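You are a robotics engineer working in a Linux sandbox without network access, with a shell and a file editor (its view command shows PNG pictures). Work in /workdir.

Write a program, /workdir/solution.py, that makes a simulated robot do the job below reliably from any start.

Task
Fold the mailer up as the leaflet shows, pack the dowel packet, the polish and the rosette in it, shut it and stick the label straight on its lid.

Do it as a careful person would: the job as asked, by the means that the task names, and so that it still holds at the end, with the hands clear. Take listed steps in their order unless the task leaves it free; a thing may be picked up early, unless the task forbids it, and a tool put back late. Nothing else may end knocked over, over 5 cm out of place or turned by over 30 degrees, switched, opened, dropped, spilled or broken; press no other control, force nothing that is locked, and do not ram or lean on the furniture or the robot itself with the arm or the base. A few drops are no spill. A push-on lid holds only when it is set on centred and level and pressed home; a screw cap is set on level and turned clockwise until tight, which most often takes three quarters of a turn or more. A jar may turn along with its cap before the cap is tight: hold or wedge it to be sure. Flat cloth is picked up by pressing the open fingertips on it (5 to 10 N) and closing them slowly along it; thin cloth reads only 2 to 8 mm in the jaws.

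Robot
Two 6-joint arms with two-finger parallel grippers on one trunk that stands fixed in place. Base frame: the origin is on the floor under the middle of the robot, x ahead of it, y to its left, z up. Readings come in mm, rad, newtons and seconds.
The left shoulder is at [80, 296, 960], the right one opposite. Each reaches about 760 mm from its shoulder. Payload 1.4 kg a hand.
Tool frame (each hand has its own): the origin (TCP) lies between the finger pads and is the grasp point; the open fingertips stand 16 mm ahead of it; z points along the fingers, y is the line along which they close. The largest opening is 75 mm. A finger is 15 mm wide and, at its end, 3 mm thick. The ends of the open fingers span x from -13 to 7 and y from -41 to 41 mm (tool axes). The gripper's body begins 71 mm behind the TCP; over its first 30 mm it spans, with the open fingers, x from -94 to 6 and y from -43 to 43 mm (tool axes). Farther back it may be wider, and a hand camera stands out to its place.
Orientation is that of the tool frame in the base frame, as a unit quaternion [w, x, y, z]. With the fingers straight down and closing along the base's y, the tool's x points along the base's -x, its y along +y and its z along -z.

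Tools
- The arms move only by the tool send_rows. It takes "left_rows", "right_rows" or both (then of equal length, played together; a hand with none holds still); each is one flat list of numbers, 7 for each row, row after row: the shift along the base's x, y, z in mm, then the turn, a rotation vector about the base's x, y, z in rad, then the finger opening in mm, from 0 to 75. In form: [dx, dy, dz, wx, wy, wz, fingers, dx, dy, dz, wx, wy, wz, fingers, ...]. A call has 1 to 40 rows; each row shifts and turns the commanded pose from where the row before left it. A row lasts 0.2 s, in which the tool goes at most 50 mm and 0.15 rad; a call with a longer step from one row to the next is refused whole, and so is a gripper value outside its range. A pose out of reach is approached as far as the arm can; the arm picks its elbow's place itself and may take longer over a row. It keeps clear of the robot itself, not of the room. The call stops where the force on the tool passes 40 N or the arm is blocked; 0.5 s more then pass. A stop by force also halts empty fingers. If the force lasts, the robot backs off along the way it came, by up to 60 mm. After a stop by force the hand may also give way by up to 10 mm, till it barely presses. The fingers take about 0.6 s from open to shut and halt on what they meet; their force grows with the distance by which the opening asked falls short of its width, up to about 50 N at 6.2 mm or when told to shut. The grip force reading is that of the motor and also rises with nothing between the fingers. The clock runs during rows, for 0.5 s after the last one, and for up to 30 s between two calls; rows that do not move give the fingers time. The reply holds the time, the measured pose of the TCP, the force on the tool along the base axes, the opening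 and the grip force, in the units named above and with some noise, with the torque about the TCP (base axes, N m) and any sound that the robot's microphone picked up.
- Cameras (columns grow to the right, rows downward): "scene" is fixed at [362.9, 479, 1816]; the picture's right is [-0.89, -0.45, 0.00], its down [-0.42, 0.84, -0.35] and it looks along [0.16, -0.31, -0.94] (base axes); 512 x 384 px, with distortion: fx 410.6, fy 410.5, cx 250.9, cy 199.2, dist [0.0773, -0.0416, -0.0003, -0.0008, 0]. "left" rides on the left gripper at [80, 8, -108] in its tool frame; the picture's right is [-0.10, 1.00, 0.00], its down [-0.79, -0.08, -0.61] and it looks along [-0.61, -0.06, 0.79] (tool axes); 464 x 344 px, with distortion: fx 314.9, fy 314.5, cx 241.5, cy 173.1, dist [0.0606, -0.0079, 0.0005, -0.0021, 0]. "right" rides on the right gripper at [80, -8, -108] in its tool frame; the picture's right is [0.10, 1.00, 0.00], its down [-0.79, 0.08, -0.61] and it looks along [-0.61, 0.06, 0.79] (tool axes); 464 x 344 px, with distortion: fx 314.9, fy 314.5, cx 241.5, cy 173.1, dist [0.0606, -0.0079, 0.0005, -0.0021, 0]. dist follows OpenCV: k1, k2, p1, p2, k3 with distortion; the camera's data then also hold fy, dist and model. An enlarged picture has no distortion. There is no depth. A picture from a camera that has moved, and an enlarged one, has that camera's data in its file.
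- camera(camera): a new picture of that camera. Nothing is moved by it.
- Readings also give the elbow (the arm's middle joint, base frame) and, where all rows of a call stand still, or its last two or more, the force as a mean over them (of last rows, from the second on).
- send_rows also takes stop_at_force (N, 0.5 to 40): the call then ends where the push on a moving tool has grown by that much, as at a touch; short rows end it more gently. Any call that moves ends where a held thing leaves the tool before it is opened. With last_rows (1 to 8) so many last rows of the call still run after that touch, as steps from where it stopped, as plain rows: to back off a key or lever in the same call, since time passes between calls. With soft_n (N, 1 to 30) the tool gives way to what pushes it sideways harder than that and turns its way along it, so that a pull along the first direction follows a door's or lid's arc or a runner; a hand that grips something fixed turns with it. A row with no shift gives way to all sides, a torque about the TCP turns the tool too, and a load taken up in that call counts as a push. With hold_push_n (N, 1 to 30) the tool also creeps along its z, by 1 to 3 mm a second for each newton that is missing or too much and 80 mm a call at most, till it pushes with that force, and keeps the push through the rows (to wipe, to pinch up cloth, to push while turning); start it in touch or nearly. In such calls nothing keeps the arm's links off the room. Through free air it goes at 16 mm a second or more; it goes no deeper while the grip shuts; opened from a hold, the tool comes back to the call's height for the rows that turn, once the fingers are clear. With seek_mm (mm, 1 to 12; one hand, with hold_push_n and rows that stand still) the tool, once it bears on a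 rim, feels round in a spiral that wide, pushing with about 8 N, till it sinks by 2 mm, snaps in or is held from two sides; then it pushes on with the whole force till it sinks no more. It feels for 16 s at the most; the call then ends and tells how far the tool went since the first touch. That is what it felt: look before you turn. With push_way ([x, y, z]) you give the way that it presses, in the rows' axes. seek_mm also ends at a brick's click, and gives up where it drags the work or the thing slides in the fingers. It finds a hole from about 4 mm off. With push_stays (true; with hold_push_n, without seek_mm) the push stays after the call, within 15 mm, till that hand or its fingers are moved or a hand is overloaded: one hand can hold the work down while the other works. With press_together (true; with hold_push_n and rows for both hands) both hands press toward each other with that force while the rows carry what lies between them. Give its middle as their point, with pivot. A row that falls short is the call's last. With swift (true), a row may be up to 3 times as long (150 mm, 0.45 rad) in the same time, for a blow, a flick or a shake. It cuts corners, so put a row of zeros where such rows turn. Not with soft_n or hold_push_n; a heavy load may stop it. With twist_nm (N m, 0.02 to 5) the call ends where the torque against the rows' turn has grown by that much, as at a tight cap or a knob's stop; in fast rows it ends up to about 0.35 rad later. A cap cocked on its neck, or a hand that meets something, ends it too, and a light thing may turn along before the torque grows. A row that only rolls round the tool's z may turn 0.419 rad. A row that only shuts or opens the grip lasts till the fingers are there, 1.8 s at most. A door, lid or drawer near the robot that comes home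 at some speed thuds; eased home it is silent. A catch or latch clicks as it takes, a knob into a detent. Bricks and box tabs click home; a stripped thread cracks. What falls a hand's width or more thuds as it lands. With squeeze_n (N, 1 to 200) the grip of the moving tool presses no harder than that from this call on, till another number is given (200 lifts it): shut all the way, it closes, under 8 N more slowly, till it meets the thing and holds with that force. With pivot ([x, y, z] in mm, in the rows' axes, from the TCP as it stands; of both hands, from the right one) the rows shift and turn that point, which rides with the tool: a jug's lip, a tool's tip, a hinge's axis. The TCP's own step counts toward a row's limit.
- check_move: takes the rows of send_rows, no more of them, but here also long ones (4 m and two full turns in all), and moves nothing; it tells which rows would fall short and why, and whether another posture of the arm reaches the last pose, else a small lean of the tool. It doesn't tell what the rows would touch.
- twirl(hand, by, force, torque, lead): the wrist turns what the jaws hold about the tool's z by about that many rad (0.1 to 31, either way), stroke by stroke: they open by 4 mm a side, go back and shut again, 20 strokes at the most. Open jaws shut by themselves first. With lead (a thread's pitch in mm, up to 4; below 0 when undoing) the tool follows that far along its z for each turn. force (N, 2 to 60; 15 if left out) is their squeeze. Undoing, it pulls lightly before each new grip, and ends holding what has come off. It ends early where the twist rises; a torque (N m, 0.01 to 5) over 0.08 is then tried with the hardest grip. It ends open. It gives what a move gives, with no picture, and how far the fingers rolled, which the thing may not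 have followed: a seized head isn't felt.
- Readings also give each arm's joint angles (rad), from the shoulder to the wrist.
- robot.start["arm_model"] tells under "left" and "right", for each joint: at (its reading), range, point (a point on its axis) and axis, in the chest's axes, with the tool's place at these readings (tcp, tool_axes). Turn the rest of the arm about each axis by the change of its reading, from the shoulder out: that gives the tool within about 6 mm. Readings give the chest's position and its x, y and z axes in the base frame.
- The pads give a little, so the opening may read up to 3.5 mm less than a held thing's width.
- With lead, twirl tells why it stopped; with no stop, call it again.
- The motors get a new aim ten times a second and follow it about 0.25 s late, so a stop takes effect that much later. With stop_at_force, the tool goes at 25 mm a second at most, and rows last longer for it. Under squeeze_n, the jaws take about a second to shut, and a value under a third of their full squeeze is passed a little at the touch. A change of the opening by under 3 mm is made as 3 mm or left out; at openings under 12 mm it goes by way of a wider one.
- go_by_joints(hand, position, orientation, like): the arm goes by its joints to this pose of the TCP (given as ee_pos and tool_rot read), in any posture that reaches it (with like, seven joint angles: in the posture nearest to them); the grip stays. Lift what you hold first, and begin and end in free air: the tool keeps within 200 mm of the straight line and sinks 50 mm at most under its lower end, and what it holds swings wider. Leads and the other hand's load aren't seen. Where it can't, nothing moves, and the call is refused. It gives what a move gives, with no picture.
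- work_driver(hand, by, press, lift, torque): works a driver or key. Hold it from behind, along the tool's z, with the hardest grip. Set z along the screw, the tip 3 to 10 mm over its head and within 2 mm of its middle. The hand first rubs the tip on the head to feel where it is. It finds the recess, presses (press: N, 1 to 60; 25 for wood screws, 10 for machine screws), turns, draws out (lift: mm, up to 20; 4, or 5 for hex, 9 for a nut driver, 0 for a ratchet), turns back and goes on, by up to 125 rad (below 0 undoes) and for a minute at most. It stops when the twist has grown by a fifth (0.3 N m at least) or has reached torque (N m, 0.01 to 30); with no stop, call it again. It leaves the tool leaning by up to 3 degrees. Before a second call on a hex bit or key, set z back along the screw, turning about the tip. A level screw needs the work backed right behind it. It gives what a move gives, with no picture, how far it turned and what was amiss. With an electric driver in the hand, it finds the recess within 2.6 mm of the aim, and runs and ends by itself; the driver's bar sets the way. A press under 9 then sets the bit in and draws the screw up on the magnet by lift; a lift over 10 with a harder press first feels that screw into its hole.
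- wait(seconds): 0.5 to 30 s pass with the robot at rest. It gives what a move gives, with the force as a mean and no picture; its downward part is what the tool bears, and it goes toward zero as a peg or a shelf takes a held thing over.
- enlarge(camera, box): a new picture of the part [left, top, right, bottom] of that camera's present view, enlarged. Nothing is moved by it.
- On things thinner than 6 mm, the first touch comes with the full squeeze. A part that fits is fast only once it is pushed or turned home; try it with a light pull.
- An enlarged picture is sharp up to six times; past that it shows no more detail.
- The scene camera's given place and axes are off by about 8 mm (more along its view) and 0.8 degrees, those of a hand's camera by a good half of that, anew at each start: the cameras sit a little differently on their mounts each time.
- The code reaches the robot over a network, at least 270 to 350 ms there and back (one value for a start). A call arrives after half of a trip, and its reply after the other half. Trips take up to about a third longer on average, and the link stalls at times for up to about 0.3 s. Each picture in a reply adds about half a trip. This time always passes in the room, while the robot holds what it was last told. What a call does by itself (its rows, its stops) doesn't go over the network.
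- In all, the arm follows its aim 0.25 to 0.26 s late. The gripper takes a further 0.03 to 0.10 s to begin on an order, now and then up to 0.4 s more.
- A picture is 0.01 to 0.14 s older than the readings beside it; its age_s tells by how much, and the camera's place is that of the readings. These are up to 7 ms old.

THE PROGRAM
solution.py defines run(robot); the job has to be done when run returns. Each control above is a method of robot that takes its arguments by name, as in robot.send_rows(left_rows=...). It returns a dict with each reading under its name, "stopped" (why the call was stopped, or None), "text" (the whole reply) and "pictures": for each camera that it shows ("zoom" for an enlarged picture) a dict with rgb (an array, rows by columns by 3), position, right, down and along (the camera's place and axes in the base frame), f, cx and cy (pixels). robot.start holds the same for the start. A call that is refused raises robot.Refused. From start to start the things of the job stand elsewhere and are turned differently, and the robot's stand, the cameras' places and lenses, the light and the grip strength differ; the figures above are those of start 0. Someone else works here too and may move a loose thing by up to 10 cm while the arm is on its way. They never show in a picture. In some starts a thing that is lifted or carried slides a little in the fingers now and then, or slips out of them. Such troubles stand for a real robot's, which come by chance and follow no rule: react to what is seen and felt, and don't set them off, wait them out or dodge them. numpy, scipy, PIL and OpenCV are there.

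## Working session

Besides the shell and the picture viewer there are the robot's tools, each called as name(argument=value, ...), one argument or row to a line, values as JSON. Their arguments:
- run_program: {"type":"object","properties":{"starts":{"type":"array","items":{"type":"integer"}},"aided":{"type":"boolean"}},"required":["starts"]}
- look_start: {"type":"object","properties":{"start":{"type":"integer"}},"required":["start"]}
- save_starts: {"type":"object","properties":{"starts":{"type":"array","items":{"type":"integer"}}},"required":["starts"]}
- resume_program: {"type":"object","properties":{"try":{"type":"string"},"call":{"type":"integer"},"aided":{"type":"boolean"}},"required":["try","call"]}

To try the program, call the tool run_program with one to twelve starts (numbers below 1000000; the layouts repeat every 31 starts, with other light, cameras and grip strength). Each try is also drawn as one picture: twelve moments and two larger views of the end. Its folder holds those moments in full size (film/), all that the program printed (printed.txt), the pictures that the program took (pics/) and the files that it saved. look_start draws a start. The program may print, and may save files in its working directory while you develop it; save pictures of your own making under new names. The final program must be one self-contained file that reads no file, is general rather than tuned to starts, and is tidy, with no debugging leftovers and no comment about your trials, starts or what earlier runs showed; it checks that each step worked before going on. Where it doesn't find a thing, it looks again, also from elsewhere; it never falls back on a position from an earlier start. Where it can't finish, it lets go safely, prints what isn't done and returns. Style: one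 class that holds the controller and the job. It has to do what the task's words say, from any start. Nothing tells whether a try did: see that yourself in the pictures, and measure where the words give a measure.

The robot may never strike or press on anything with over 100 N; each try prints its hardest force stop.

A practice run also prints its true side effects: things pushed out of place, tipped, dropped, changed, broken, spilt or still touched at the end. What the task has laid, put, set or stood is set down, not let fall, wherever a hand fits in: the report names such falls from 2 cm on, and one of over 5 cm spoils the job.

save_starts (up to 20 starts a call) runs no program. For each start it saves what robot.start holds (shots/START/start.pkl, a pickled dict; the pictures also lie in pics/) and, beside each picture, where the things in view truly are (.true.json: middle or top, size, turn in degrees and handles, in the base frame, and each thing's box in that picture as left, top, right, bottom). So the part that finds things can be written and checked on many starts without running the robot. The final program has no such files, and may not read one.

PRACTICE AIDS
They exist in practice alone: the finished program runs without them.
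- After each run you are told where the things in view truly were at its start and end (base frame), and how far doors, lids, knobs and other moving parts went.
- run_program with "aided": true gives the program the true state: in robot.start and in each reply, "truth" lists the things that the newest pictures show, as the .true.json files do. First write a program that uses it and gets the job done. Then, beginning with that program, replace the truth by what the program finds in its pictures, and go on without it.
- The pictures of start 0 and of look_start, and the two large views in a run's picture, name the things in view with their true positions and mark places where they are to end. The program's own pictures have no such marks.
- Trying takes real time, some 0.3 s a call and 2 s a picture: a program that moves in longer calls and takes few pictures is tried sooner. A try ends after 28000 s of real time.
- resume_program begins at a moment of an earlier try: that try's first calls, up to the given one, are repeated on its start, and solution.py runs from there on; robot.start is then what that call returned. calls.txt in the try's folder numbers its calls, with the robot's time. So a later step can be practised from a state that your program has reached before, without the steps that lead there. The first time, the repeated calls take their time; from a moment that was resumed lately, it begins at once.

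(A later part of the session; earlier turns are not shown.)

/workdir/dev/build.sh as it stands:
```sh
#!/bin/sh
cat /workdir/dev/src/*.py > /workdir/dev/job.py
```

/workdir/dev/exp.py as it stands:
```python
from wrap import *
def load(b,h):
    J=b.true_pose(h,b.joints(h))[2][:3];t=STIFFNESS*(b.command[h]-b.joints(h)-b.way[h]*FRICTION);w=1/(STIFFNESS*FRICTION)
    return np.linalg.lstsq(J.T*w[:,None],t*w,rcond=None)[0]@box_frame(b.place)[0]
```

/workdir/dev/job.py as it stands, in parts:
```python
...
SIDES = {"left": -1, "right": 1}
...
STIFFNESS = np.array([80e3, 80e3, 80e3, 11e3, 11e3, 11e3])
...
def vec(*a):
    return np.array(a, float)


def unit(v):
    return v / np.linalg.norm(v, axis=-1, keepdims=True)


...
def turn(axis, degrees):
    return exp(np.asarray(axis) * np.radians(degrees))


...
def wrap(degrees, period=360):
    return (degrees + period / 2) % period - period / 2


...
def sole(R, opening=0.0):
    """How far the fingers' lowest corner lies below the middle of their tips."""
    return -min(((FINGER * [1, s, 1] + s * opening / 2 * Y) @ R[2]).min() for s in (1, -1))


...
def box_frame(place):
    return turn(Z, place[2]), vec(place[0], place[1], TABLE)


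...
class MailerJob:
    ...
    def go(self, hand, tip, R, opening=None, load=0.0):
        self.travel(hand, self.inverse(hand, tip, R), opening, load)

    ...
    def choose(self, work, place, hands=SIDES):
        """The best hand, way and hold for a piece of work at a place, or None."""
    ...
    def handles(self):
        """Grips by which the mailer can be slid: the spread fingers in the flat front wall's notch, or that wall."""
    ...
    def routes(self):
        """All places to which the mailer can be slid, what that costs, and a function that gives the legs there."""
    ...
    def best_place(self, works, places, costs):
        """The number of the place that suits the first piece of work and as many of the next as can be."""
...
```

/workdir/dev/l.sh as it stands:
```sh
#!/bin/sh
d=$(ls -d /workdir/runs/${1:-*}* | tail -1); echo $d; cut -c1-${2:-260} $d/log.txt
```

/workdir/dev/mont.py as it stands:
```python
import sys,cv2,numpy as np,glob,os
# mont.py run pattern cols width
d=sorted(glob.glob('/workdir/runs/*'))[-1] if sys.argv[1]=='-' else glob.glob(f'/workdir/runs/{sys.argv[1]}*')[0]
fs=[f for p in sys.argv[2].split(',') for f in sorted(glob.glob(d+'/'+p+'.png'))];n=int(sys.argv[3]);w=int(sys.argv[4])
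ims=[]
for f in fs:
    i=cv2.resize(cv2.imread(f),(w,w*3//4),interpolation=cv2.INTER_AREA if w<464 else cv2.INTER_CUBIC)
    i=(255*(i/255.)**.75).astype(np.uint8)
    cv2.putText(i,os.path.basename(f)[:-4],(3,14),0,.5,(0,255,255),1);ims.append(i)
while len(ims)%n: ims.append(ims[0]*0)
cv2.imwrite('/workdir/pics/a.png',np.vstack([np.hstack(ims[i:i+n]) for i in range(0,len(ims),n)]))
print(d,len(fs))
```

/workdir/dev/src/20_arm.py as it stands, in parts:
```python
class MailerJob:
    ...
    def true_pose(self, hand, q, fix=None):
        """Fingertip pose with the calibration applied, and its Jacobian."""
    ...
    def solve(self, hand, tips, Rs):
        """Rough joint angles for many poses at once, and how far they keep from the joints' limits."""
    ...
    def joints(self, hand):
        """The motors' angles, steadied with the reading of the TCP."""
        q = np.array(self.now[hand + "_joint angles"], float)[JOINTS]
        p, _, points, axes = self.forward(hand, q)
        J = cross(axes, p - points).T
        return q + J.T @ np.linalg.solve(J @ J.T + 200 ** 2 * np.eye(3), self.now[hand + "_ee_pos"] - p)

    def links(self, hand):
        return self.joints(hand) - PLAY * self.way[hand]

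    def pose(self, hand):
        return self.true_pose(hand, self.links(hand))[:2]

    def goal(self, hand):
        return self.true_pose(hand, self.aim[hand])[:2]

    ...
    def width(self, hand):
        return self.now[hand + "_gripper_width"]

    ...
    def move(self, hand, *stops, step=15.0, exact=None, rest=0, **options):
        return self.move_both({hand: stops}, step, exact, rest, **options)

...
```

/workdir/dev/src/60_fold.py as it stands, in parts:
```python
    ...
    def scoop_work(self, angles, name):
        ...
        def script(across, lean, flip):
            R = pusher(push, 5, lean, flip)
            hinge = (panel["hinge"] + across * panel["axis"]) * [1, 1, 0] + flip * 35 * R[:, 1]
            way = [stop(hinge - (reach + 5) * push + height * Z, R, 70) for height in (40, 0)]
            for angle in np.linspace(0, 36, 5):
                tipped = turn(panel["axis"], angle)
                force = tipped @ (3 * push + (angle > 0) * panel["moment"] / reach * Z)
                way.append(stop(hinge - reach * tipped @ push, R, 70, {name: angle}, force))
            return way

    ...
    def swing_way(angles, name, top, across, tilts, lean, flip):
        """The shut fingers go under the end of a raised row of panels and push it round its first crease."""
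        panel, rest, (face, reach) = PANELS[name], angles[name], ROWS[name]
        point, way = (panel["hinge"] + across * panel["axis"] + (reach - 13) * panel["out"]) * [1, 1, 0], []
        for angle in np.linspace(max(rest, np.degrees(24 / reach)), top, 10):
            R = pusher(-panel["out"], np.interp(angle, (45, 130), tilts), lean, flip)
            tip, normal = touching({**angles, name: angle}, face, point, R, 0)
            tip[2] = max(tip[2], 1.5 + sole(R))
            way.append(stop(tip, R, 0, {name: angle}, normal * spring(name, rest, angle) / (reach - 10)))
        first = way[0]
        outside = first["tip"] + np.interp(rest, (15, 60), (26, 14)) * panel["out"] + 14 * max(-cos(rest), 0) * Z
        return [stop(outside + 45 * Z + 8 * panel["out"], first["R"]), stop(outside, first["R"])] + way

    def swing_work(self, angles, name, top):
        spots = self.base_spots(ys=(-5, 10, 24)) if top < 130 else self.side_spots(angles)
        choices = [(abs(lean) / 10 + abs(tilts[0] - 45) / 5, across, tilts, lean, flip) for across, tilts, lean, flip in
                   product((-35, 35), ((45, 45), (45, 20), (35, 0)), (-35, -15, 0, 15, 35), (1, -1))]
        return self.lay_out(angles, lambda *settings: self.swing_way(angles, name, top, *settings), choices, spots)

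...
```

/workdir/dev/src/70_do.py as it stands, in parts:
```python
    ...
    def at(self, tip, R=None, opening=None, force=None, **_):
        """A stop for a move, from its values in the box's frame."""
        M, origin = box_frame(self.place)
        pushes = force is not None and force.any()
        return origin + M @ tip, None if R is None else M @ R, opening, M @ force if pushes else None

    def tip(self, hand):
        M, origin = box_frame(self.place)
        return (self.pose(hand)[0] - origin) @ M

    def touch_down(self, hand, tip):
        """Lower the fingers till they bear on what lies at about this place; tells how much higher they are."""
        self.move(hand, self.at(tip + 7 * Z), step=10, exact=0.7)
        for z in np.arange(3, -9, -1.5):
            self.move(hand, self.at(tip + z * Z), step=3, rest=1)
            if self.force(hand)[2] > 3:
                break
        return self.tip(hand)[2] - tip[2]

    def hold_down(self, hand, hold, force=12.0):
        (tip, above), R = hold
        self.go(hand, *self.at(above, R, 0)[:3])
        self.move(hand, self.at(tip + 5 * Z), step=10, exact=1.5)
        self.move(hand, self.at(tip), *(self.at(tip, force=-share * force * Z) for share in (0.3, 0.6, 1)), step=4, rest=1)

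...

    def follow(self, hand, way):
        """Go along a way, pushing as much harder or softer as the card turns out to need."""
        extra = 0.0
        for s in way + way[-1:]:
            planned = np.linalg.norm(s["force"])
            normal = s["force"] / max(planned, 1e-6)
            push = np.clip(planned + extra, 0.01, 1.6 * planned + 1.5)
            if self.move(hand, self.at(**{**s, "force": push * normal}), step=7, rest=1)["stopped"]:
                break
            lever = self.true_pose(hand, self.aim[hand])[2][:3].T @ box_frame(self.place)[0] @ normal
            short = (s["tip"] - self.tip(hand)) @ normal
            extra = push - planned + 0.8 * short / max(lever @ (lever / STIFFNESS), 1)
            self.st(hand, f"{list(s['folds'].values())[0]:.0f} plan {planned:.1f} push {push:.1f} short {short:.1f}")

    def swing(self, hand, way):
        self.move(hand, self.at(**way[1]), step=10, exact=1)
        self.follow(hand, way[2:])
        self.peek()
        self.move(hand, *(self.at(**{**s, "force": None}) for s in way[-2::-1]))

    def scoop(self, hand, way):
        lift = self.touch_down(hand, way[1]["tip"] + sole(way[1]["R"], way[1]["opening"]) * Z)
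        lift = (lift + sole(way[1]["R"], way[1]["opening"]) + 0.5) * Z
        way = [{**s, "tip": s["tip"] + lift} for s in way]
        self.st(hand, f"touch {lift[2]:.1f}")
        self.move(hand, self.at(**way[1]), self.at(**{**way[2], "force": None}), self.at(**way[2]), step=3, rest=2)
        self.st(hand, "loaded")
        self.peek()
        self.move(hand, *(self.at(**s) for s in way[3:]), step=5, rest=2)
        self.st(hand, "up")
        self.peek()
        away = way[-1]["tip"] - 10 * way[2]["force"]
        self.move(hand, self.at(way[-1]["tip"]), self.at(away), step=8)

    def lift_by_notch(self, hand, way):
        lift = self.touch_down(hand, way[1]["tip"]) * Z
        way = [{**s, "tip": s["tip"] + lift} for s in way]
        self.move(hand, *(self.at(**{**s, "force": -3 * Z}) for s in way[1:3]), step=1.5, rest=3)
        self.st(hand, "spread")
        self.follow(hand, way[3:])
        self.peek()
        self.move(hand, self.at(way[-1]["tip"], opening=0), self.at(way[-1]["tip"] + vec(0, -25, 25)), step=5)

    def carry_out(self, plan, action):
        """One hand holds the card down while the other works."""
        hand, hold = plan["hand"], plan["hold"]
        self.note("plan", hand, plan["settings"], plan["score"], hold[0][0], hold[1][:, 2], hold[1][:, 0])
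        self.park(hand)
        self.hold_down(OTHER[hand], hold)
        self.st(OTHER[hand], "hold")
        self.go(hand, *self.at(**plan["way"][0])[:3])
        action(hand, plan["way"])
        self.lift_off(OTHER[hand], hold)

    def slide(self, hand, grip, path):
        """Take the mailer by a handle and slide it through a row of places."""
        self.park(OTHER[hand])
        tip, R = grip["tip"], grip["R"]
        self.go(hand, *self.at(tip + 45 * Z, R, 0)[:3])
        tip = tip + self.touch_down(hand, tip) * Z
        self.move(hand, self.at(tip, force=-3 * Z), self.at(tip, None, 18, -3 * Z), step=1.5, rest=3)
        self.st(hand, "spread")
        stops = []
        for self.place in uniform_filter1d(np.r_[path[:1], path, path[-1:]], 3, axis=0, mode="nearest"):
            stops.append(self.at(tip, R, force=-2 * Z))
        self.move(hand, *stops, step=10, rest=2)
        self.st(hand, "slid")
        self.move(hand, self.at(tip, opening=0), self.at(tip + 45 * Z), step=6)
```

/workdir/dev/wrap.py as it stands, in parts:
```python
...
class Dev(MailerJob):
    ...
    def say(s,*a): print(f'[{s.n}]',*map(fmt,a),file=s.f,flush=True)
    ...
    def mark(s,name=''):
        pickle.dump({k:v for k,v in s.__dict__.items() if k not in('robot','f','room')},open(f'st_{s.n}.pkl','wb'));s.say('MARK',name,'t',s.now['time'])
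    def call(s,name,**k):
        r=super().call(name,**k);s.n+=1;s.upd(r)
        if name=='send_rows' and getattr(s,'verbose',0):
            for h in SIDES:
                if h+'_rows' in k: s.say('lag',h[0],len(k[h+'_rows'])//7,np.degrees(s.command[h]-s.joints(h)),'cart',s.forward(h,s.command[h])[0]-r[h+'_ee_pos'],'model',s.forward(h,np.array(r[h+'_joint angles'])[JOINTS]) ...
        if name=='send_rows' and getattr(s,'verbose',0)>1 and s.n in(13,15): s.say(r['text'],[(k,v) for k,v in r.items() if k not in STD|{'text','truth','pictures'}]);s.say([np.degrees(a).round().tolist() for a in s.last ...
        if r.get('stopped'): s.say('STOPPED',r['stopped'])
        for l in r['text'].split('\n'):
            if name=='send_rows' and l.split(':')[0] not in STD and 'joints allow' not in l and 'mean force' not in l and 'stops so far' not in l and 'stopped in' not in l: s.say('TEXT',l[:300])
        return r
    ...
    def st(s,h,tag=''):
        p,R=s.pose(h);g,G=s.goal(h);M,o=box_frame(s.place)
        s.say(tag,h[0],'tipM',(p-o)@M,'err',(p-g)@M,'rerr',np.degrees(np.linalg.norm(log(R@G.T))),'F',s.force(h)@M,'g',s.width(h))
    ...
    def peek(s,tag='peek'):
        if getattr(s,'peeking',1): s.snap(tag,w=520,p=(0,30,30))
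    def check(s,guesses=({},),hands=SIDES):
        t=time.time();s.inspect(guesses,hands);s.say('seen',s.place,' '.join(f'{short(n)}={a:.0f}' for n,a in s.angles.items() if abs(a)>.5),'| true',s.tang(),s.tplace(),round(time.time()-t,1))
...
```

resume_program(
  try="037_start20",
  call=70,
  aided=true,
)

```text
start 20: the program ran to its end; ended at 287 s after 37 calls; force stops 0; side effects: none; picture: runs/038_start20/film.png
truly, at the start (base frame, mm): mailer middle [453.0, 93.0, 741.0], turned -108.0 degrees; dowel packet middle [427.0, -198.0, 750.0], turned 113.0 degrees; mailer inside top [456.0, 92.0, 743.0], turned -108.0 degrees; polish middle [323.0, -365.0, 749.0], turned -75.0 degrees; rosette middle [418.0, -281.0, 749.0], turned 3.0 degrees; label middle [587.0, -159.0, 815.0], turned -59.0 degrees; mailer right front ear middle [346.0, 10.0, 741.0], turned to -0.0 degrees (shut 90.0, open 0.0); mailer front wall middle [378.0, 117.0, 741.0], turned to 0.0 degrees (shut 90.0, open 0.0); mailer right outer wall middle [416.0, -21.0, 741.0], turned to -0.0 degrees (shut 90.0, open 0.0); mailer right wall top middle [407.0, -49.0, 741.0], turned to -0.0 degrees (shut 90.0, open 0.0); mailer right inner wall middle [398.0, -77.0, 741.0], turned to 0.0 degrees (shut 90.0, open 0.0); mailer left front ear middle [413.0, 224.0, 741.0], turned to -0.0 degrees (shut 90.0, open 0.0); mailer right back ear middle [492.0, -37.0, 741.0], turned to 0.0 degrees (shut 90.0, open 0.0); mailer back wall middle [527.0, 70.0, 741.0], turned to -0.0 degrees (shut 90.0, open 0.0); mailer left outer wall middle [489.0, 208.0, 741.0], turned to -0.0 degrees (shut 90.0, open 0.0); label feeder middle [624.0, -137.0, 777.0], turned -59.0 degrees
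truly, at the end (base frame, mm): mailer middle [472.0, 67.0, 742.0], turned -23.0 degrees; dowel packet middle [427.0, -198.0, 750.0], turned 113.0 degrees; mailer inside top [473.0, 71.0, 743.0], turned -23.0 degrees; polish middle [323.0, -365.0, 749.0], turned -75.0 degrees; rosette middle [418.0, -281.0, 749.0], turned 3.0 degrees; label middle [587.0, -159.0, 815.0], turned -59.0 degrees; mailer front wall middle [441.0, -4.0, 742.0], turned to 0.1 degrees (shut 90.0, open 0.0); mailer back wall middle [502.0, 139.0, 741.0], turned to -0.0 degrees (shut 90.0, open 0.0); glide packet middle [500.0, 390.0, 750.0], turned -86.0 degrees; mailer tuck flap middle [561.0, 276.0, 754.0], turned to 0.6 degrees (shut 90.0, open 0.0); mailer right outer wall middle [582.0, 20.0, 742.0], turned to 0.0 degrees (shut 90.0, open 0.0); mailer left outer wall middle [361.0, 115.0, 742.0], turned to 0.0 degrees (shut 90.0, open 0.0); mailer right front ear middle [545.0, -47.0, 742.0], turned to 0.0 degrees (shut 90.0, open 0.0); mailer left front ear middle [338.0, 41.0, 742.0], turned to 0.0 degrees (shut 90.0, open 0.0); mailer left lid wing middle [440.0, 250.0, 747.0], turned to -0.0 degrees (shut 90.0, open 0.0); mailer right back ear middle [605.0, 94.0, 742.0], turned to 0.0 degrees (shut 90.0, open 0.0)
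truly, parts that move: mailer right front ear turns from 90 (shut) to 0 (open) degrees: -0 at the start, -0 to -0 on the way, 0 at the end; mailer front wall turns from 90 (shut) to 0 (open) degrees: 0 at the start, 0 to 0.1 on the way, 0.1 at the end; mailer right outer wall turns from 90 (shut) to 0 (open) degrees: -0 at the start, -0 to -0 on the way, 0 at the end; mailer right wall top turns from 90 (shut) to 0 (open) degrees: -0 at the start, -0 to -0 on the way, 0 at the end; mailer right inner wall turns from 90 (shut) to 0 (open) degrees: 0 at the start, 0 to 0 on the way, 0 at the end; mailer left front ear turns from 90 (shut) to 0 (open) degrees: -0 at the start, -0 to -0 on the way, 0 at the end; mailer right back ear turns from 90 (shut) to 0 (open) degrees: 0 at the start, 0 to 0 on the way, 0 at the end; mailer back wall turns from 90 (shut) to 0 (open) degrees: -0 at the start, -0 to 15 on the way, -0 at the end
```

```bash
cd /workdir; sh dev/l.sh;  python3 dev/mont.py - 'p*' 3 500
```

```text
/workdir/runs/038_start20
[70] plan left (1.5, -27, 12, -1) 12.7 [0.0, 0.0, 3.6] [-0.0, 0.2, -1.0] [1.0, -0.2, -0.0]
[77] hold r tipM [-4.8, -1.3, -0.5] err [-4.8, -1.3, -4.1] rerr 1.0 F [-1.4, 0.7, 12.6] g 0.0
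[80] down 0 l tipM [-32.0, 219.9, 6.2] err [-5.0, -1.9, -1.5] rerr 1.2 F [-2.0, -1.8, 3.6] g 69.8
[81] down 2 l tipM [-32.6, 217.4, 4.5] err [-5.6, -4.4, -3.2] rerr 1.5 F [0.1, -0.4, 5.3] g 69.8
[82] down 4 l tipM [-33.2, 218.2, 4.0] err [-6.2, -3.6, -3.7] rerr 1.5 F [0.3, -0.7, 6.3] g 69.8
[83] down 6 l tipM [-33.5, 218.7, 3.7] err [-6.5, -3.2, -4.0] rerr 1.6 F [-0.9, -1.6, 8.9] g 69.8
[84] down 4 l tipM [-33.1, 217.9, 4.0] err [-6.1, -3.9, -3.7] rerr 1.5 F [-1.0, -0.2, 8.2] g 69.8
[85] loaded l tipM [-32.4, 211.5, 5.2] err [-5.4, -5.3, 1.3] rerr 1.7 F [1.6, 6.2, 4.9] g 70.4
[87] 0 l tipM [-31.6, 208.6, 4.9] err [-4.6, -8.3, 0.9] rerr 1.8 F [0.4, 4.7, 5.0] g 70.4
[87] load [0.5, -6.2, -4.3] er [-4.6, 191.9, 0.9]
[88] 3 l tipM [-31.8, 208.2, 6.0] err [-4.8, -8.4, -8.4] rerr 1.8 F [-0.6, 4.5, -2.2] g 70.4
[88] load [0.8, -5.7, 2.5] er [-4.8, 191.3, -8.0]
[89] 6 l tipM [-33.1, 210.5, 16.0] err [-6.1, -5.3, -8.8] rerr 1.9 F [-0.2, 4.8, -0.9] g 70.4
[89] load [0.7, -5.0, 3.0] er [-6.1, 193.9, -8.2]
[90] 10 l tipM [-33.4, 209.4, 29.4] err [-6.4, -4.4, -9.3] rerr 1.8 F [-0.5, 5.1, -1.4] g 70.4
[90] load [0.6, -4.9, 3.5] er [-6.4, 194.2, -8.4]
[91] bw=3 l=3 t=0
[92] 14 l tipM [-33.3, 206.8, 43.4] err [-6.3, -4.1, -9.0] rerr 1.9 F [0.1, 4.4, -1.5] g 70.4
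[92] load [0.6, -4.7, 3.5] er [-6.3, 193.9, -7.7]
[93] 18 l tipM [-33.2, 203.7, 56.3] err [-6.2, -3.3, -9.5] rerr 1.9 F [-0.5, 5.1, -1.3] g 70.4
[93] load [0.6, -4.6, 3.7] er [-6.2, 194.0, -8.0]
[94] 22 l tipM [-33.6, 199.8, 69.2] err [-6.6, -2.5, -9.7] rerr 2.1 F [-0.5, 4.1, 0.1] g 70.4
[94] load [0.5, -4.1, 2.2] er [-6.6, 194.2, -8.1]
[95] bw=10 l=10 t=3
[96] 26 l tipM [-33.6, 195.0, 81.1] err [-6.6, -1.6, -10.6] rerr 2.1 F [-0.5, 5.0, -0.4] g 70.4
[96] load [0.5, -3.8, 2.7] er [-6.6, 194.0, -8.8]
[97] 30 l tipM [-33.5, 188.4, 94.4] err [-6.5, -1.6, -9.7] rerr 2.2 F [0.7, 4.0, 0.7] g 70.4
[97] load [0.7, -4.0, 2.0] er [-6.5, 193.9, -7.6]
[98] 34 l tipM [-33.5, 180.7, 106.0] err [-6.5, -1.9, -9.8] rerr 2.0 F [-0.3, 3.9, 0.8] g 70.4
[98] load [0.3, -3.4, 2.8] er [-6.5, 193.0, -7.1]
[99] 38 l tipM [-33.8, 172.7, 116.1] err [-6.8, -1.7, -11.0] rerr 2.2 F [0.8, 3.8, 0.1] g 70.4
[99] load [0.3, -3.0, 3.0] er [-6.8, 192.0, -7.6]
[100] bw=15 l=25 t=4
[102] peek fw=0 l=5 t=0 | in ([473.0, 71.0, 743.0], -23.0)
[105] judge 60.2 319 63 152
[107] judge 61.2 322 78 147
[107] seen [469.6, 61.4, -23.9] bw=4 | true fw=0 t=0 (([473.0, 71.0, 743.0], -23.0), ([472.0, 67.0, 742.0], -23.0)) 6.9
[107] MARK  t 286.0
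/workdir/runs/038_start20 7
```

View /workdir/pics/a.png

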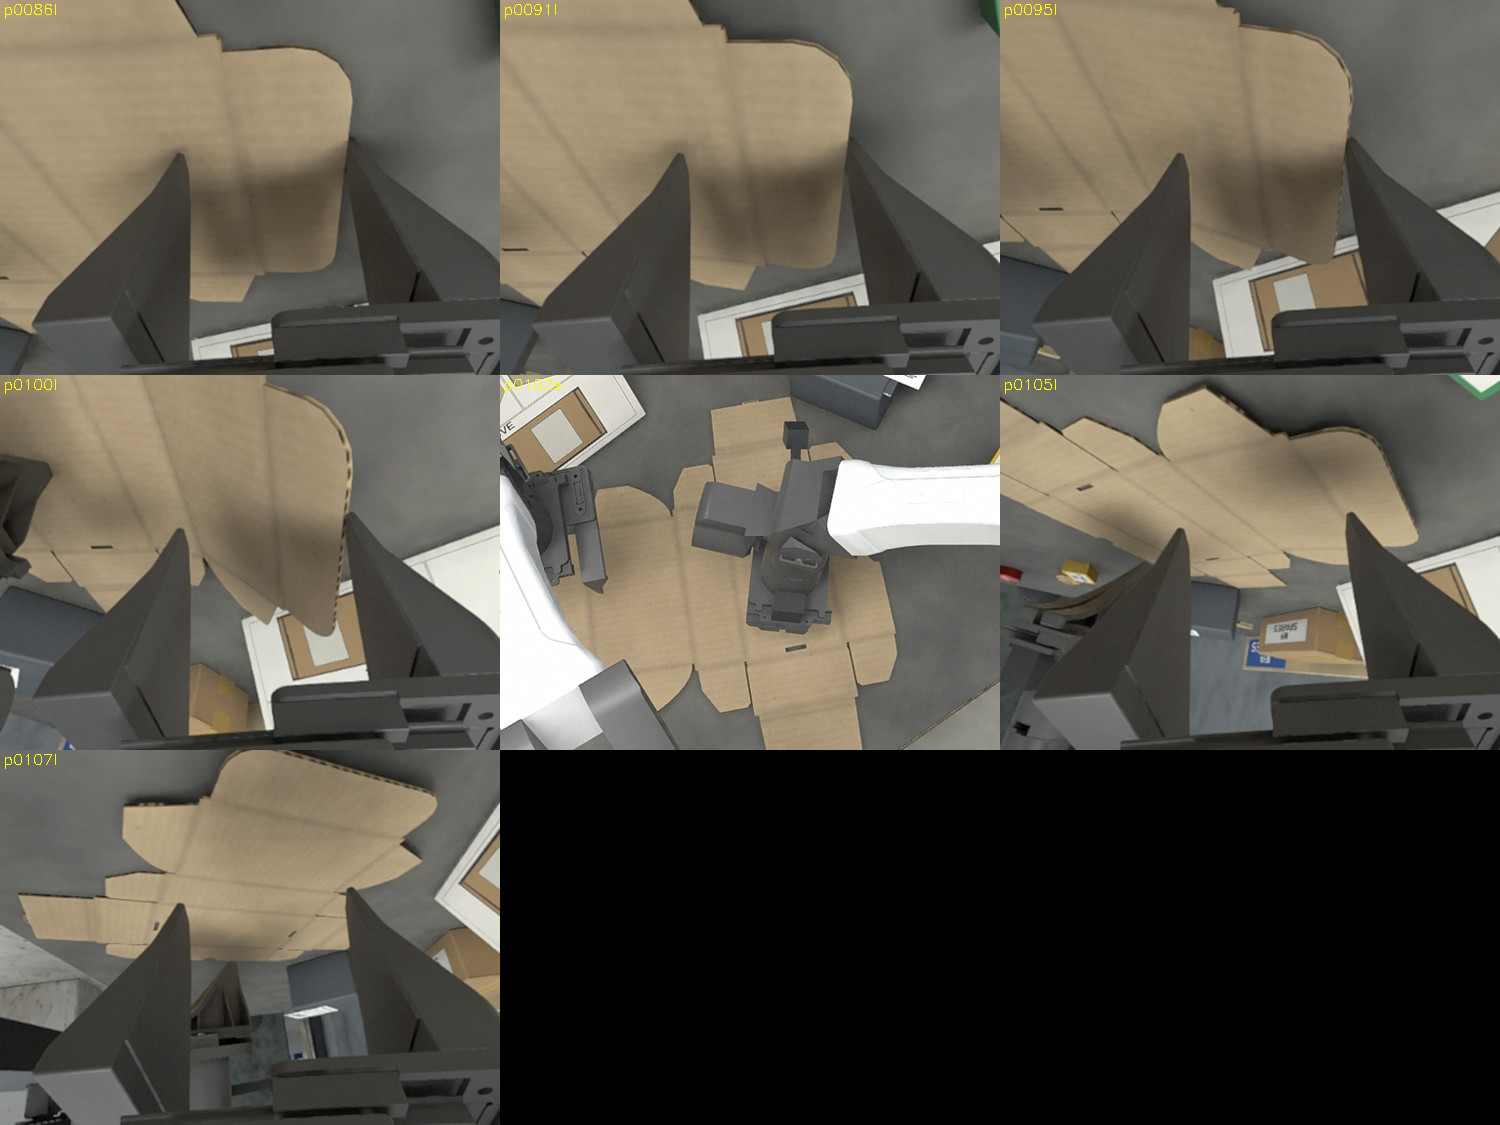

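```bash
cd /workdir; python3 - <<'EOF'
p='dev/src/70_do.py';s=open(p).read()
a=s.index('    def touch_down');b=s.index('    def hold_down')
s=s[:a]+'''    def touch_down(self, hand, tip):
        """Lower the fingers till they bear on what lies at about this place; tells how much higher they are."""
        for height in (7, 2):
            self.move(hand, self.at(tip + height * Z), step=10, exact=0.8)
        self.move(hand, self.at(tip, force=-3 * Z), self.at(tip, force=-5 * Z), rest=1)
        self.st(hand, "touch")
        return (self.tip(hand)[2] - tip[2]) * Z

'''+s[b:]
a=s.index('    def follow');b=s.index('    def swing')
s=s[:a]+'''    def follow(self, hand, way, most=3.0):
        """Go along a way stop by stop, adding up to so much to the planned push to stay on it."""
        extra = 0 * Z
        for s in way + way[-1:]:
            if self.move(hand, self.at(**{**s, "force": s["force"] + extra}), step=7, rest=1)["stopped"]:
                break
            self.st(hand, f"{[round(a) for a in s['folds'].values()]} plan {s['force'].round(1)} extra {extra.round(1)}")
            J = box_frame(self.place)[0].T @ self.true_pose(hand, self.aim[hand])[2][:3]
            extra = extra + 0.7 * np.linalg.solve(J / STIFFNESS @ J.T + 0.3 * np.eye(3), s["tip"] - self.tip(hand))
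            extra *= min(1, most / np.linalg.norm(extra))

'''+s[b:]
a=s.index('    def scoop');b=s.index('    def carry_out')
s=s[:a]+'''    def scoop(self, hand, way):
        lift = self.touch_down(hand, way[1]["tip"])
        way = [{**s, "tip": s["tip"] + lift} for s in way]
        self.move(hand, self.at(way[2]["tip"], force=1.3 * way[2]["force"] - 3 * Z), step=3, rest=2)
        self.st(hand, "loaded")
        self.move(hand, *(self.at(**s) for s in way[2:]), step=5, rest=2)
        self.st(hand, "up")
        self.peek()
        self.move(hand, self.at(way[-1]["tip"]), self.at(way[-1]["tip"] - 25 * unit(way[2]["force"])), step=8)

    def take_notch(self, hand, tip, opening):
        """Slide the shut fingers into the flat front wall's notch and spread them; tells how much higher they are."""
        lift = self.touch_down(hand, tip - 3 * Y)
        self.move(hand, self.at(tip + lift + 2 * Y, force=vec(0, 1.5, -3)), step=2, rest=1)
        self.st(hand, "in")
        self.move(hand, self.at(tip + lift + Y, None, opening, -3 * Z), step=1.5, rest=3)
        self.st(hand, "spread")
        return lift

    def lift_by_notch(self, hand, way):
        lift = self.take_notch(hand, way[1]["tip"], way[2]["opening"])
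        way = [{**s, "tip": s["tip"] + lift} for s in way]
        self.follow(hand, way[3:])
        self.peek()
        self.move(hand, self.at(way[-1]["tip"], opening=0), self.at(way[-1]["tip"] + vec(0, -25, 25)), step=5)

'''+s[b:]
a=s.index('        tip = tip + self.touch_down(hand, tip) * Z')
s=s[:a]+'''        tip = tip + self.take_notch(hand, tip, 18)
        path = uniform_filter1d(np.r_[path[:1], path, path[-1:]], 3, axis=0, mode="nearest")
        for first in range(1, len(path), 2):
            if self.width(hand) > 16.5:
                break
            stops = []
            for self.place in path[first:first + 2]:
                stops.append(self.at(tip, R, force=-2 * Z))
            self.move(hand, *stops, step=10, rest=1)
            self.st(hand, "slid")
        M, origin = box_frame(self.place)
        self.place = self.place + M @ (self.tip(hand) - tip) * [1, 1, 0]
        self.move(hand, self.at(tip, None, 0, -2 * Z), self.at(tip + 45 * Z), step=6)
'''
open(p,'w').write(s)
p='dev/src/60_fold.py';s=open(p).read()
s=s.replace('np.linspace(max(rest, np.degrees(24 / reach)), top, 10)','rest + (top - rest) * np.linspace(0, 1, 11) ** 1.2')
s=s.replace('''            hinge = (panel["hinge"] + across * panel["axis"]) * [1, 1, 0] + flip * 35 * R[:, 1]
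''','''            hinge = (panel["hinge"] + across * panel["axis"] + flip * 35 * R[:, 1]) * [1, 1, 0] + sole(R, 70) * Z
''').replace('np.linspace(0, 36, 5):\n                tipped = turn(panel["axis"], angle)\n                force = tipped @ (3 * push + (angle > 0) * panel["moment"] / reach * Z)','np.linspace(0, 40, 6):\n                tipped = turn(panel["axis"], angle)\n                force = tipped @ (5 * push + (angle > 0) * panel["moment"] / reach * Z)')
open(p,'w').write(s)
EOF
sh dev/build.sh
cat > solution.py <<'EOF'
import sys; sys.path.insert(0,'/workdir/dev')
from exp import *
def run(robot):
    b=Dev(robot,('038',107))
    try:
        G=[{'back wall':a,'lid':l} for a in (0,5,10) for l in (0,5,10)]
        b.check(G,['left'])
        for _ in range(3):
            w=b.swing_work(b.angles,'back wall',166);plan=b.choose(w,b.place)
            if plan: break
            places,costs,leg=b.routes();i=b.best_place([w],places,costs);b.say('best',places[i],costs[i])
            hand,grip,path,last=leg(i);b.say(hand,grip['R'],path[-1],last)
            b.slide(hand,grip,path);b.check()
        b.mark()
        b.carry_out(plan,b.swing)
        b.check([{'back wall':a,'lid':l} for a in range(0,120,8) for l in(5,)]);b.mark()
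    except Exception: b.say(traceback.format_exc())
EOF
```

```text
(no output)
```

resume_program(
  try="038_start20",
  call=107,
  aided=true,
)

```text
start 20: the program ran to its end; ended at 405 s after 50 calls; force stops 0; side effects: none; picture: runs/039_start20/film.png
truly, at the start (base frame, mm): mailer middle [453.0, 93.0, 741.0], turned -108.0 degrees; dowel packet middle [427.0, -198.0, 750.0], turned 113.0 degrees; mailer inside top [456.0, 92.0, 743.0], turned -108.0 degrees; polish middle [323.0, -365.0, 749.0], turned -75.0 degrees; rosette middle [418.0, -281.0, 749.0], turned 3.0 degrees; label middle [587.0, -159.0, 815.0], turned -59.0 degrees; mailer right front ear middle [346.0, 10.0, 741.0], turned to -0.0 degrees (shut 90.0, open 0.0); mailer front wall middle [378.0, 117.0, 741.0], turned to 0.0 degrees (shut 90.0, open 0.0); mailer right outer wall middle [416.0, -21.0, 741.0], turned to -0.0 degrees (shut 90.0, open 0.0); mailer right wall top middle [407.0, -49.0, 741.0], turned to -0.0 degrees (shut 90.0, open 0.0); mailer right inner wall middle [398.0, -77.0, 741.0], turned to 0.0 degrees (shut 90.0, open 0.0); mailer left front ear middle [413.0, 224.0, 741.0], turned to -0.0 degrees (shut 90.0, open 0.0); mailer right back ear middle [492.0, -37.0, 741.0], turned to 0.0 degrees (shut 90.0, open 0.0); mailer back wall middle [527.0, 70.0, 741.0], turned to -0.0 degrees (shut 90.0, open 0.0); mailer left outer wall middle [489.0, 208.0, 741.0], turned to -0.0 degrees (shut 90.0, open 0.0); label feeder middle [624.0, -137.0, 777.0], turned -59.0 degrees
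truly, at the end (base frame, mm): mailer middle [474.0, 80.0, 742.0], turned -20.0 degrees; mailer inside top [475.0, 84.0, 743.0], turned -20.0 degrees; rosette middle [418.0, -281.0, 749.0], turned 3.0 degrees; label middle [587.0, -159.0, 815.0], turned -59.0 degrees; mailer front wall middle [447.0, 8.0, 742.0], turned to -0.0 degrees (shut 90.0, open 0.0); mailer left front ear middle [342.0, 48.0, 742.0], turned to 0.1 degrees (shut 90.0, open 0.0); mailer left outer wall middle [361.0, 122.0, 742.0], turned to -0.0 degrees (shut 90.0, open 0.0); mailer left wall top middle [333.0, 132.0, 742.0], turned to 0.0 degrees (shut 90.0, open 0.0); mailer left inner wall middle [306.0, 143.0, 742.0], turned to 0.0 degrees (shut 90.0, open 0.0); mailer right front ear middle [553.0, -30.0, 742.0], turned to 0.1 degrees (shut 90.0, open 0.0); mailer back wall middle [501.0, 154.0, 742.0], turned to -0.0 degrees (shut 90.0, open 0.0); mailer left back ear middle [395.0, 191.0, 742.0], turned to 0.0 degrees (shut 90.0, open 0.0); mailer right outer wall middle [587.0, 39.0, 742.0], turned to -0.0 degrees (shut 90.0, open 0.0); mailer right wall top middle [615.0, 28.0, 742.0], turned to 0.0 degrees (shut 90.0, open 0.0); mailer right back ear middle [606.0, 113.0, 742.0], turned to 0.1 degrees (shut 90.0, open 0.0); mailer lid middle [527.0, 225.0, 747.0], turned to 6.2 degrees (shut 90.0, open 0.0)
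truly, parts that move: mailer right front ear turns from 90 (shut) to 0 (open) degrees: -0 at the start, -0 to 0.1 on the way, 0.1 at the end; mailer front wall turns from 90 (shut) to 0 (open) degrees: 0 at the start, -0.1 to 0.1 on the way, -0 at the end; mailer right outer wall turns from 90 (shut) to 0 (open) degrees: -0 at the start, -0 to 0.1 on the way, -0 at the end; mailer right wall top turns from 90 (shut) to 0 (open) degrees: -0 at the start, -0 to -0 on the way, 0 at the end; mailer right inner wall turns from 90 (shut) to 0 (open) degrees: 0 at the start, 0 to 0 on the way, 0 at the end; mailer left front ear turns from 90 (shut) to 0 (open) degrees: -0 at the start, -0 to 0.1 on the way, 0.1 at the end; mailer right back ear turns from 90 (shut) to 0 (open) degrees: 0 at the start, 0 to 0.1 on the way, 0.1 at the end; mailer back wall turns from 90 (shut) to 0 (open) degrees: -0 at the start, -0 to 15 on the way, -0 at the end
```

```bash
cd /workdir; sh dev/l.sh;  python3 dev/mont.py - 'p*' 3 500
```

```text
/workdir/runs/039_start20
[109] judge 77.1 354 141 162
[109] seen [470.0, 63.3, -24.0] bw=1 l=5 | true fw=0 l=5 t=0 (([473.0, 71.0, 743.0], -23.0), ([472.0, 67.0, 742.0], -23.0)) 3.3
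[109] best 68.4 1 40
[109] best [455.0, 63.3, 28.5] 467.5
[109] right [[-0.0, -1.0, 0.1], [-1.0, 0.0, -0.1], [0.1, -0.1, -1.0]] [455.0, 63.3, 28.5] True
[120] touch r tipM [-2.5, -103.2, -0.8] err [-2.6, 3.8, -0.8] rerr 0.6 F [-0.4, 0.6, 7.1] g 0.0
[121] in r tipM [-1.4, -103.5, 0.0] err [-1.4, -1.5, 0.8] rerr 0.6 F [-0.5, -5.3, 3.6] g 0.0
[122] spread r tipM [5.6, -100.3, 2.5] err [5.6, 2.7, 3.3] rerr 0.9 F [1.8, 2.3, 2.9] g 17.7
[125] judge 79.9 324 0 0
[125] seen [472.1, 68.0, -23.1] bw=1 l=4 | true rfe=0 row=0 (([473.0, 74.0, 743.0], -22.0), ([471.0, 70.0, 742.0], -22.0)) 3.9
[125] best 68.5 1 40
[125] best [457.1, 68.0, 29.4] 455.6
[125] right [[-0.0, -1.0, 0.1], [-1.0, 0.0, -0.1], [0.1, -0.1, -1.0]] [457.1, 68.0, 29.4] True
[136] touch r tipM [0.7, -105.3, -0.4] err [0.6, 1.7, -0.4] rerr 0.3 F [1.1, 1.9, 7.8] g 0.0
[137] in r tipM [0.1, -104.8, 0.3] err [0.1, -2.8, 0.7] rerr 0.7 F [-0.8, -4.2, 3.0] g 0.0
[138] spread r tipM [6.3, -101.5, 2.7] err [6.3, 1.5, 3.1] rerr 1.3 F [2.7, 2.3, 2.4] g 17.4
[141] judge 80.8 339 0 0
[141] seen [474.2, 72.7, -22.1] bw=1 l=5 | true rfe=0 lfe=0 rbe=0 (([475.0, 78.0, 743.0], -21.0), ([473.0, 74.0, 742.0], -21.0)) 3.4
[141] best 68.5 1 40
[141] best [474.2, 57.7, 30.4] 451.2
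[141] right [[-0.0, -1.0, 0.1], [-1.0, 0.0, -0.1], [0.1, -0.1, -1.0]] [474.2, 57.7, 30.4] True
[152] touch r tipM [-3.5, -104.8, -0.7] err [-3.6, 2.2, -0.7] rerr 0.5 F [-0.1, 0.6, 7.8] g 0.0
[153] in r tipM [-2.3, -105.2, 0.4] err [-2.3, -3.2, 1.1] rerr 1.1 F [-0.3, -5.2, 3.3] g 0.0
[154] spread r tipM [5.6, -101.0, 2.4] err [5.6, 2.0, 3.1] rerr 1.2 F [1.0, -0.3, 1.2] g 18.0
[157] judge 81.8 292 0 0
[157] seen [475.6, 78.9, -21.0] bw=1 l=5 | true rfe=0 lfe=0 rbe=0 (([475.0, 84.0, 743.0], -20.0), ([474.0, 80.0, 742.0], -20.0)) 3.2
[157] MARK  t 404.2
[157] Traceback (most recent call last):
  File "solution.py", line 15, in run
    b.carry_out(plan,b.swing)
    ~~~~~~~~~~~^^^^^^^^^^^^^^
  File "/workdir/dev/job.py", line 1477, in carry_out
    hand, hold = plan["hand"], plan["hold"]
                 ~~~~^^^^^^^^
TypeError: 'NoneType' object is not subscriptable

/workdir/runs/039_start20 4
```

View /workdir/pics/a.png

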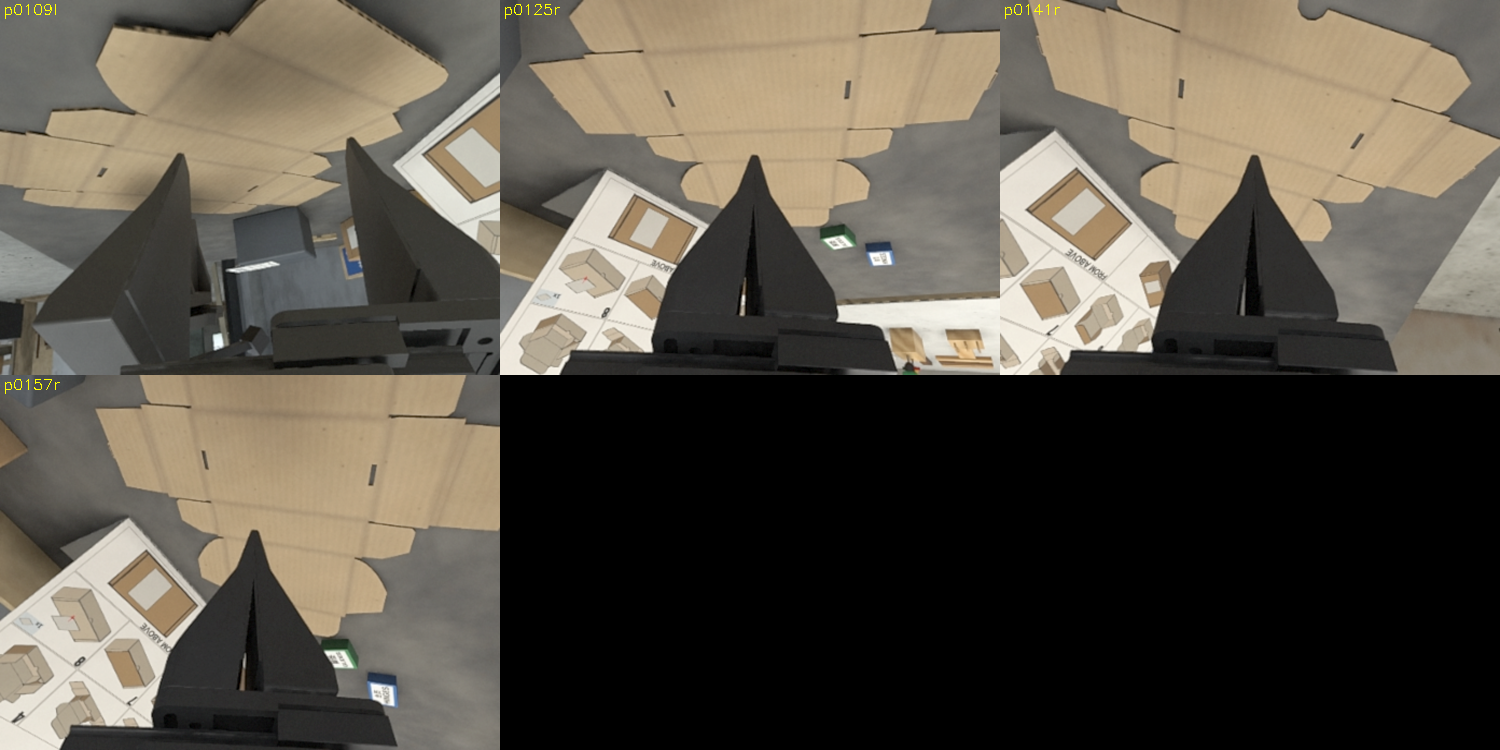

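```bash
cd /workdir; python3 - <<'EOF'
p='dev/wrap.py';s=open(p).read()
a=s.index("                if h+'_rows' in k: s.say('lag'");b=s.index("        if r.get('stopped')")
s=s[:a]+"""                if h+'_rows' in k:
                    D=lambda a:' '.join(f'{v:5.2f}' for v in np.degrees(a));q=s.joints(h);M,o=box_frame(s.place)
                    s.say(h[0],len(k[h+'_rows'])//7,'dq',D(q-before[h]),'| lag',D(s.command[h]-q),'| e',D(s.aim[h]-s.links(h)),'| lo',D(s.band[h][0][:3]),'hi',D(s.band[h][1][:3]),(s.pose(h)[0]-s.goal(h)[0])@M)
"""+s[b:]
s=s.replace("        r=super().call(name,**k);","        before={h:s.joints(h) for h in SIDES};r=super().call(name,**k);")
open(p,'w').write(s)
EOF
cat > solution.py <<'EOF'
import sys; sys.path.insert(0,'/workdir/dev')
from exp import *
def run(robot):
    b=Dev(robot,('039',157));b.verbose=1
    try:
        g=b.handles()[0];h='right'
        for g in b.handles():
            M,o=box_frame(b.place)
            if b.solve(h,o+M@g['tip'],M@g['R'])[1]>.2: break
        b.go(h,*b.at(g['tip']+45*Z,g['R'],0)[:3])
        b.take_notch(h,g['tip'],18)
        p=vec(0,-130,25);b.move(h,b.at(g['tip']+25*Z,None,0),b.at(p),exact=.8)
        for d in (Z,-Z,-Z,Z,X,-X,-X,X,Y,-Y,-Y,Y):
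            p=p+8*d;b.say(d);b.move(h,b.at(p),step=4,rest=1)
        for d in (Z,Z,Z,Z,-Z,-Z,-Z,-Z):
            p=p+30*d;b.say(d);b.move(h,b.at(p),step=5,rest=1)
        b.call('wait',seconds=2);b.st(h)
    except Exception: b.say(traceback.format_exc())
EOF
```

```text
(no output)
```

resume_program(
  try="039_start20",
  call=157,
  aided=true,
)

```text
start 20: the program ran to its end; ended at 484 s after 37 calls; force stops 0; side effects: none; picture: runs/040_start20/film.png
truly, at the start (base frame, mm): mailer middle [453.0, 93.0, 741.0], turned -108.0 degrees; dowel packet middle [427.0, -198.0, 750.0], turned 113.0 degrees; mailer inside top [456.0, 92.0, 743.0], turned -108.0 degrees; polish middle [323.0, -365.0, 749.0], turned -75.0 degrees; rosette middle [418.0, -281.0, 749.0], turned 3.0 degrees; label middle [587.0, -159.0, 815.0], turned -59.0 degrees; mailer right front ear middle [346.0, 10.0, 741.0], turned to -0.0 degrees (shut 90.0, open 0.0); mailer front wall middle [378.0, 117.0, 741.0], turned to 0.0 degrees (shut 90.0, open 0.0); mailer right outer wall middle [416.0, -21.0, 741.0], turned to -0.0 degrees (shut 90.0, open 0.0); mailer right wall top middle [407.0, -49.0, 741.0], turned to -0.0 degrees (shut 90.0, open 0.0); mailer right inner wall middle [398.0, -77.0, 741.0], turned to 0.0 degrees (shut 90.0, open 0.0); mailer left front ear middle [413.0, 224.0, 741.0], turned to -0.0 degrees (shut 90.0, open 0.0); mailer right back ear middle [492.0, -37.0, 741.0], turned to 0.0 degrees (shut 90.0, open 0.0); mailer back wall middle [527.0, 70.0, 741.0], turned to -0.0 degrees (shut 90.0, open 0.0); mailer left outer wall middle [489.0, 208.0, 741.0], turned to -0.0 degrees (shut 90.0, open 0.0); label feeder middle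 [624.0, -137.0, 777.0], turned -59.0 degrees
truly, at the end (base frame, mm): mailer middle [473.0, 84.0, 742.0], turned -21.0 degrees; dowel packet middle [427.0, -198.0, 750.0], turned 113.0 degrees; mailer inside top [475.0, 87.0, 743.0], turned -21.0 degrees; label middle [587.0, -159.0, 815.0], turned -59.0 degrees; mailer front wall middle [445.0, 11.0, 742.0], turned to -0.0 degrees (shut 90.0, open 0.0); mailer right front ear middle [550.0, -28.0, 742.0], turned to 0.1 degrees (shut 90.0, open 0.0); mailer left front ear middle [341.0, 53.0, 742.0], turned to 0.1 degrees (shut 90.0, open 0.0); mailer right outer wall middle [585.0, 41.0, 742.0], turned to 0.0 degrees (shut 90.0, open 0.0); mailer left outer wall middle [361.0, 127.0, 742.0], turned to -0.0 degrees (shut 90.0, open 0.0); mailer right wall top middle [613.0, 30.0, 742.0], turned to 0.0 degrees (shut 90.0, open 0.0); mailer left wall top middle [333.0, 138.0, 742.0], turned to 0.0 degrees (shut 90.0, open 0.0); mailer back wall middle [501.0, 157.0, 742.0], turned to -0.0 degrees (shut 90.0, open 0.0); label feeder middle [624.0, -137.0, 777.0], turned -59.0 degrees; mailer right inner wall middle [640.0, 19.0, 742.0], turned to 0.0 degrees (shut 90.0, open 0.0); mailer left inner wall middle [306.0, 148.0, 742.0], turned to 0.0 degrees (shut 90.0, open 0.0); mailer right back ear middle [605.0, 115.0, 742.0], turned to 0.1 degrees (shut 90.0, open 0.0)
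truly, parts that move: mailer right front ear turns from 90 (shut) to 0 (open) degrees: -0 at the start, -0 to 0.1 on the way, 0.1 at the end; mailer front wall turns from 90 (shut) to 0 (open) degrees: 0 at the start, -0.1 to 0.1 on the way, -0 at the end; mailer right outer wall turns from 90 (shut) to 0 (open) degrees: -0 at the start, -0 to 0.1 on the way, 0 at the end; mailer right wall top turns from 90 (shut) to 0 (open) degrees: -0 at the start, -0 to -0 on the way, 0 at the end; mailer right inner wall turns from 90 (shut) to 0 (open) degrees: 0 at the start, 0 to 0 on the way, 0 at the end; mailer left front ear turns from 90 (shut) to 0 (open) degrees: -0 at the start, -0 to 0.1 on the way, 0.1 at the end; mailer right back ear turns from 90 (shut) to 0 (open) degrees: 0 at the start, 0 to 0.1 on the way, 0.1 at the end; mailer back wall turns from 90 (shut) to 0 (open) degrees: -0 at the start, -0 to -0 on the way, -0 at the end
```

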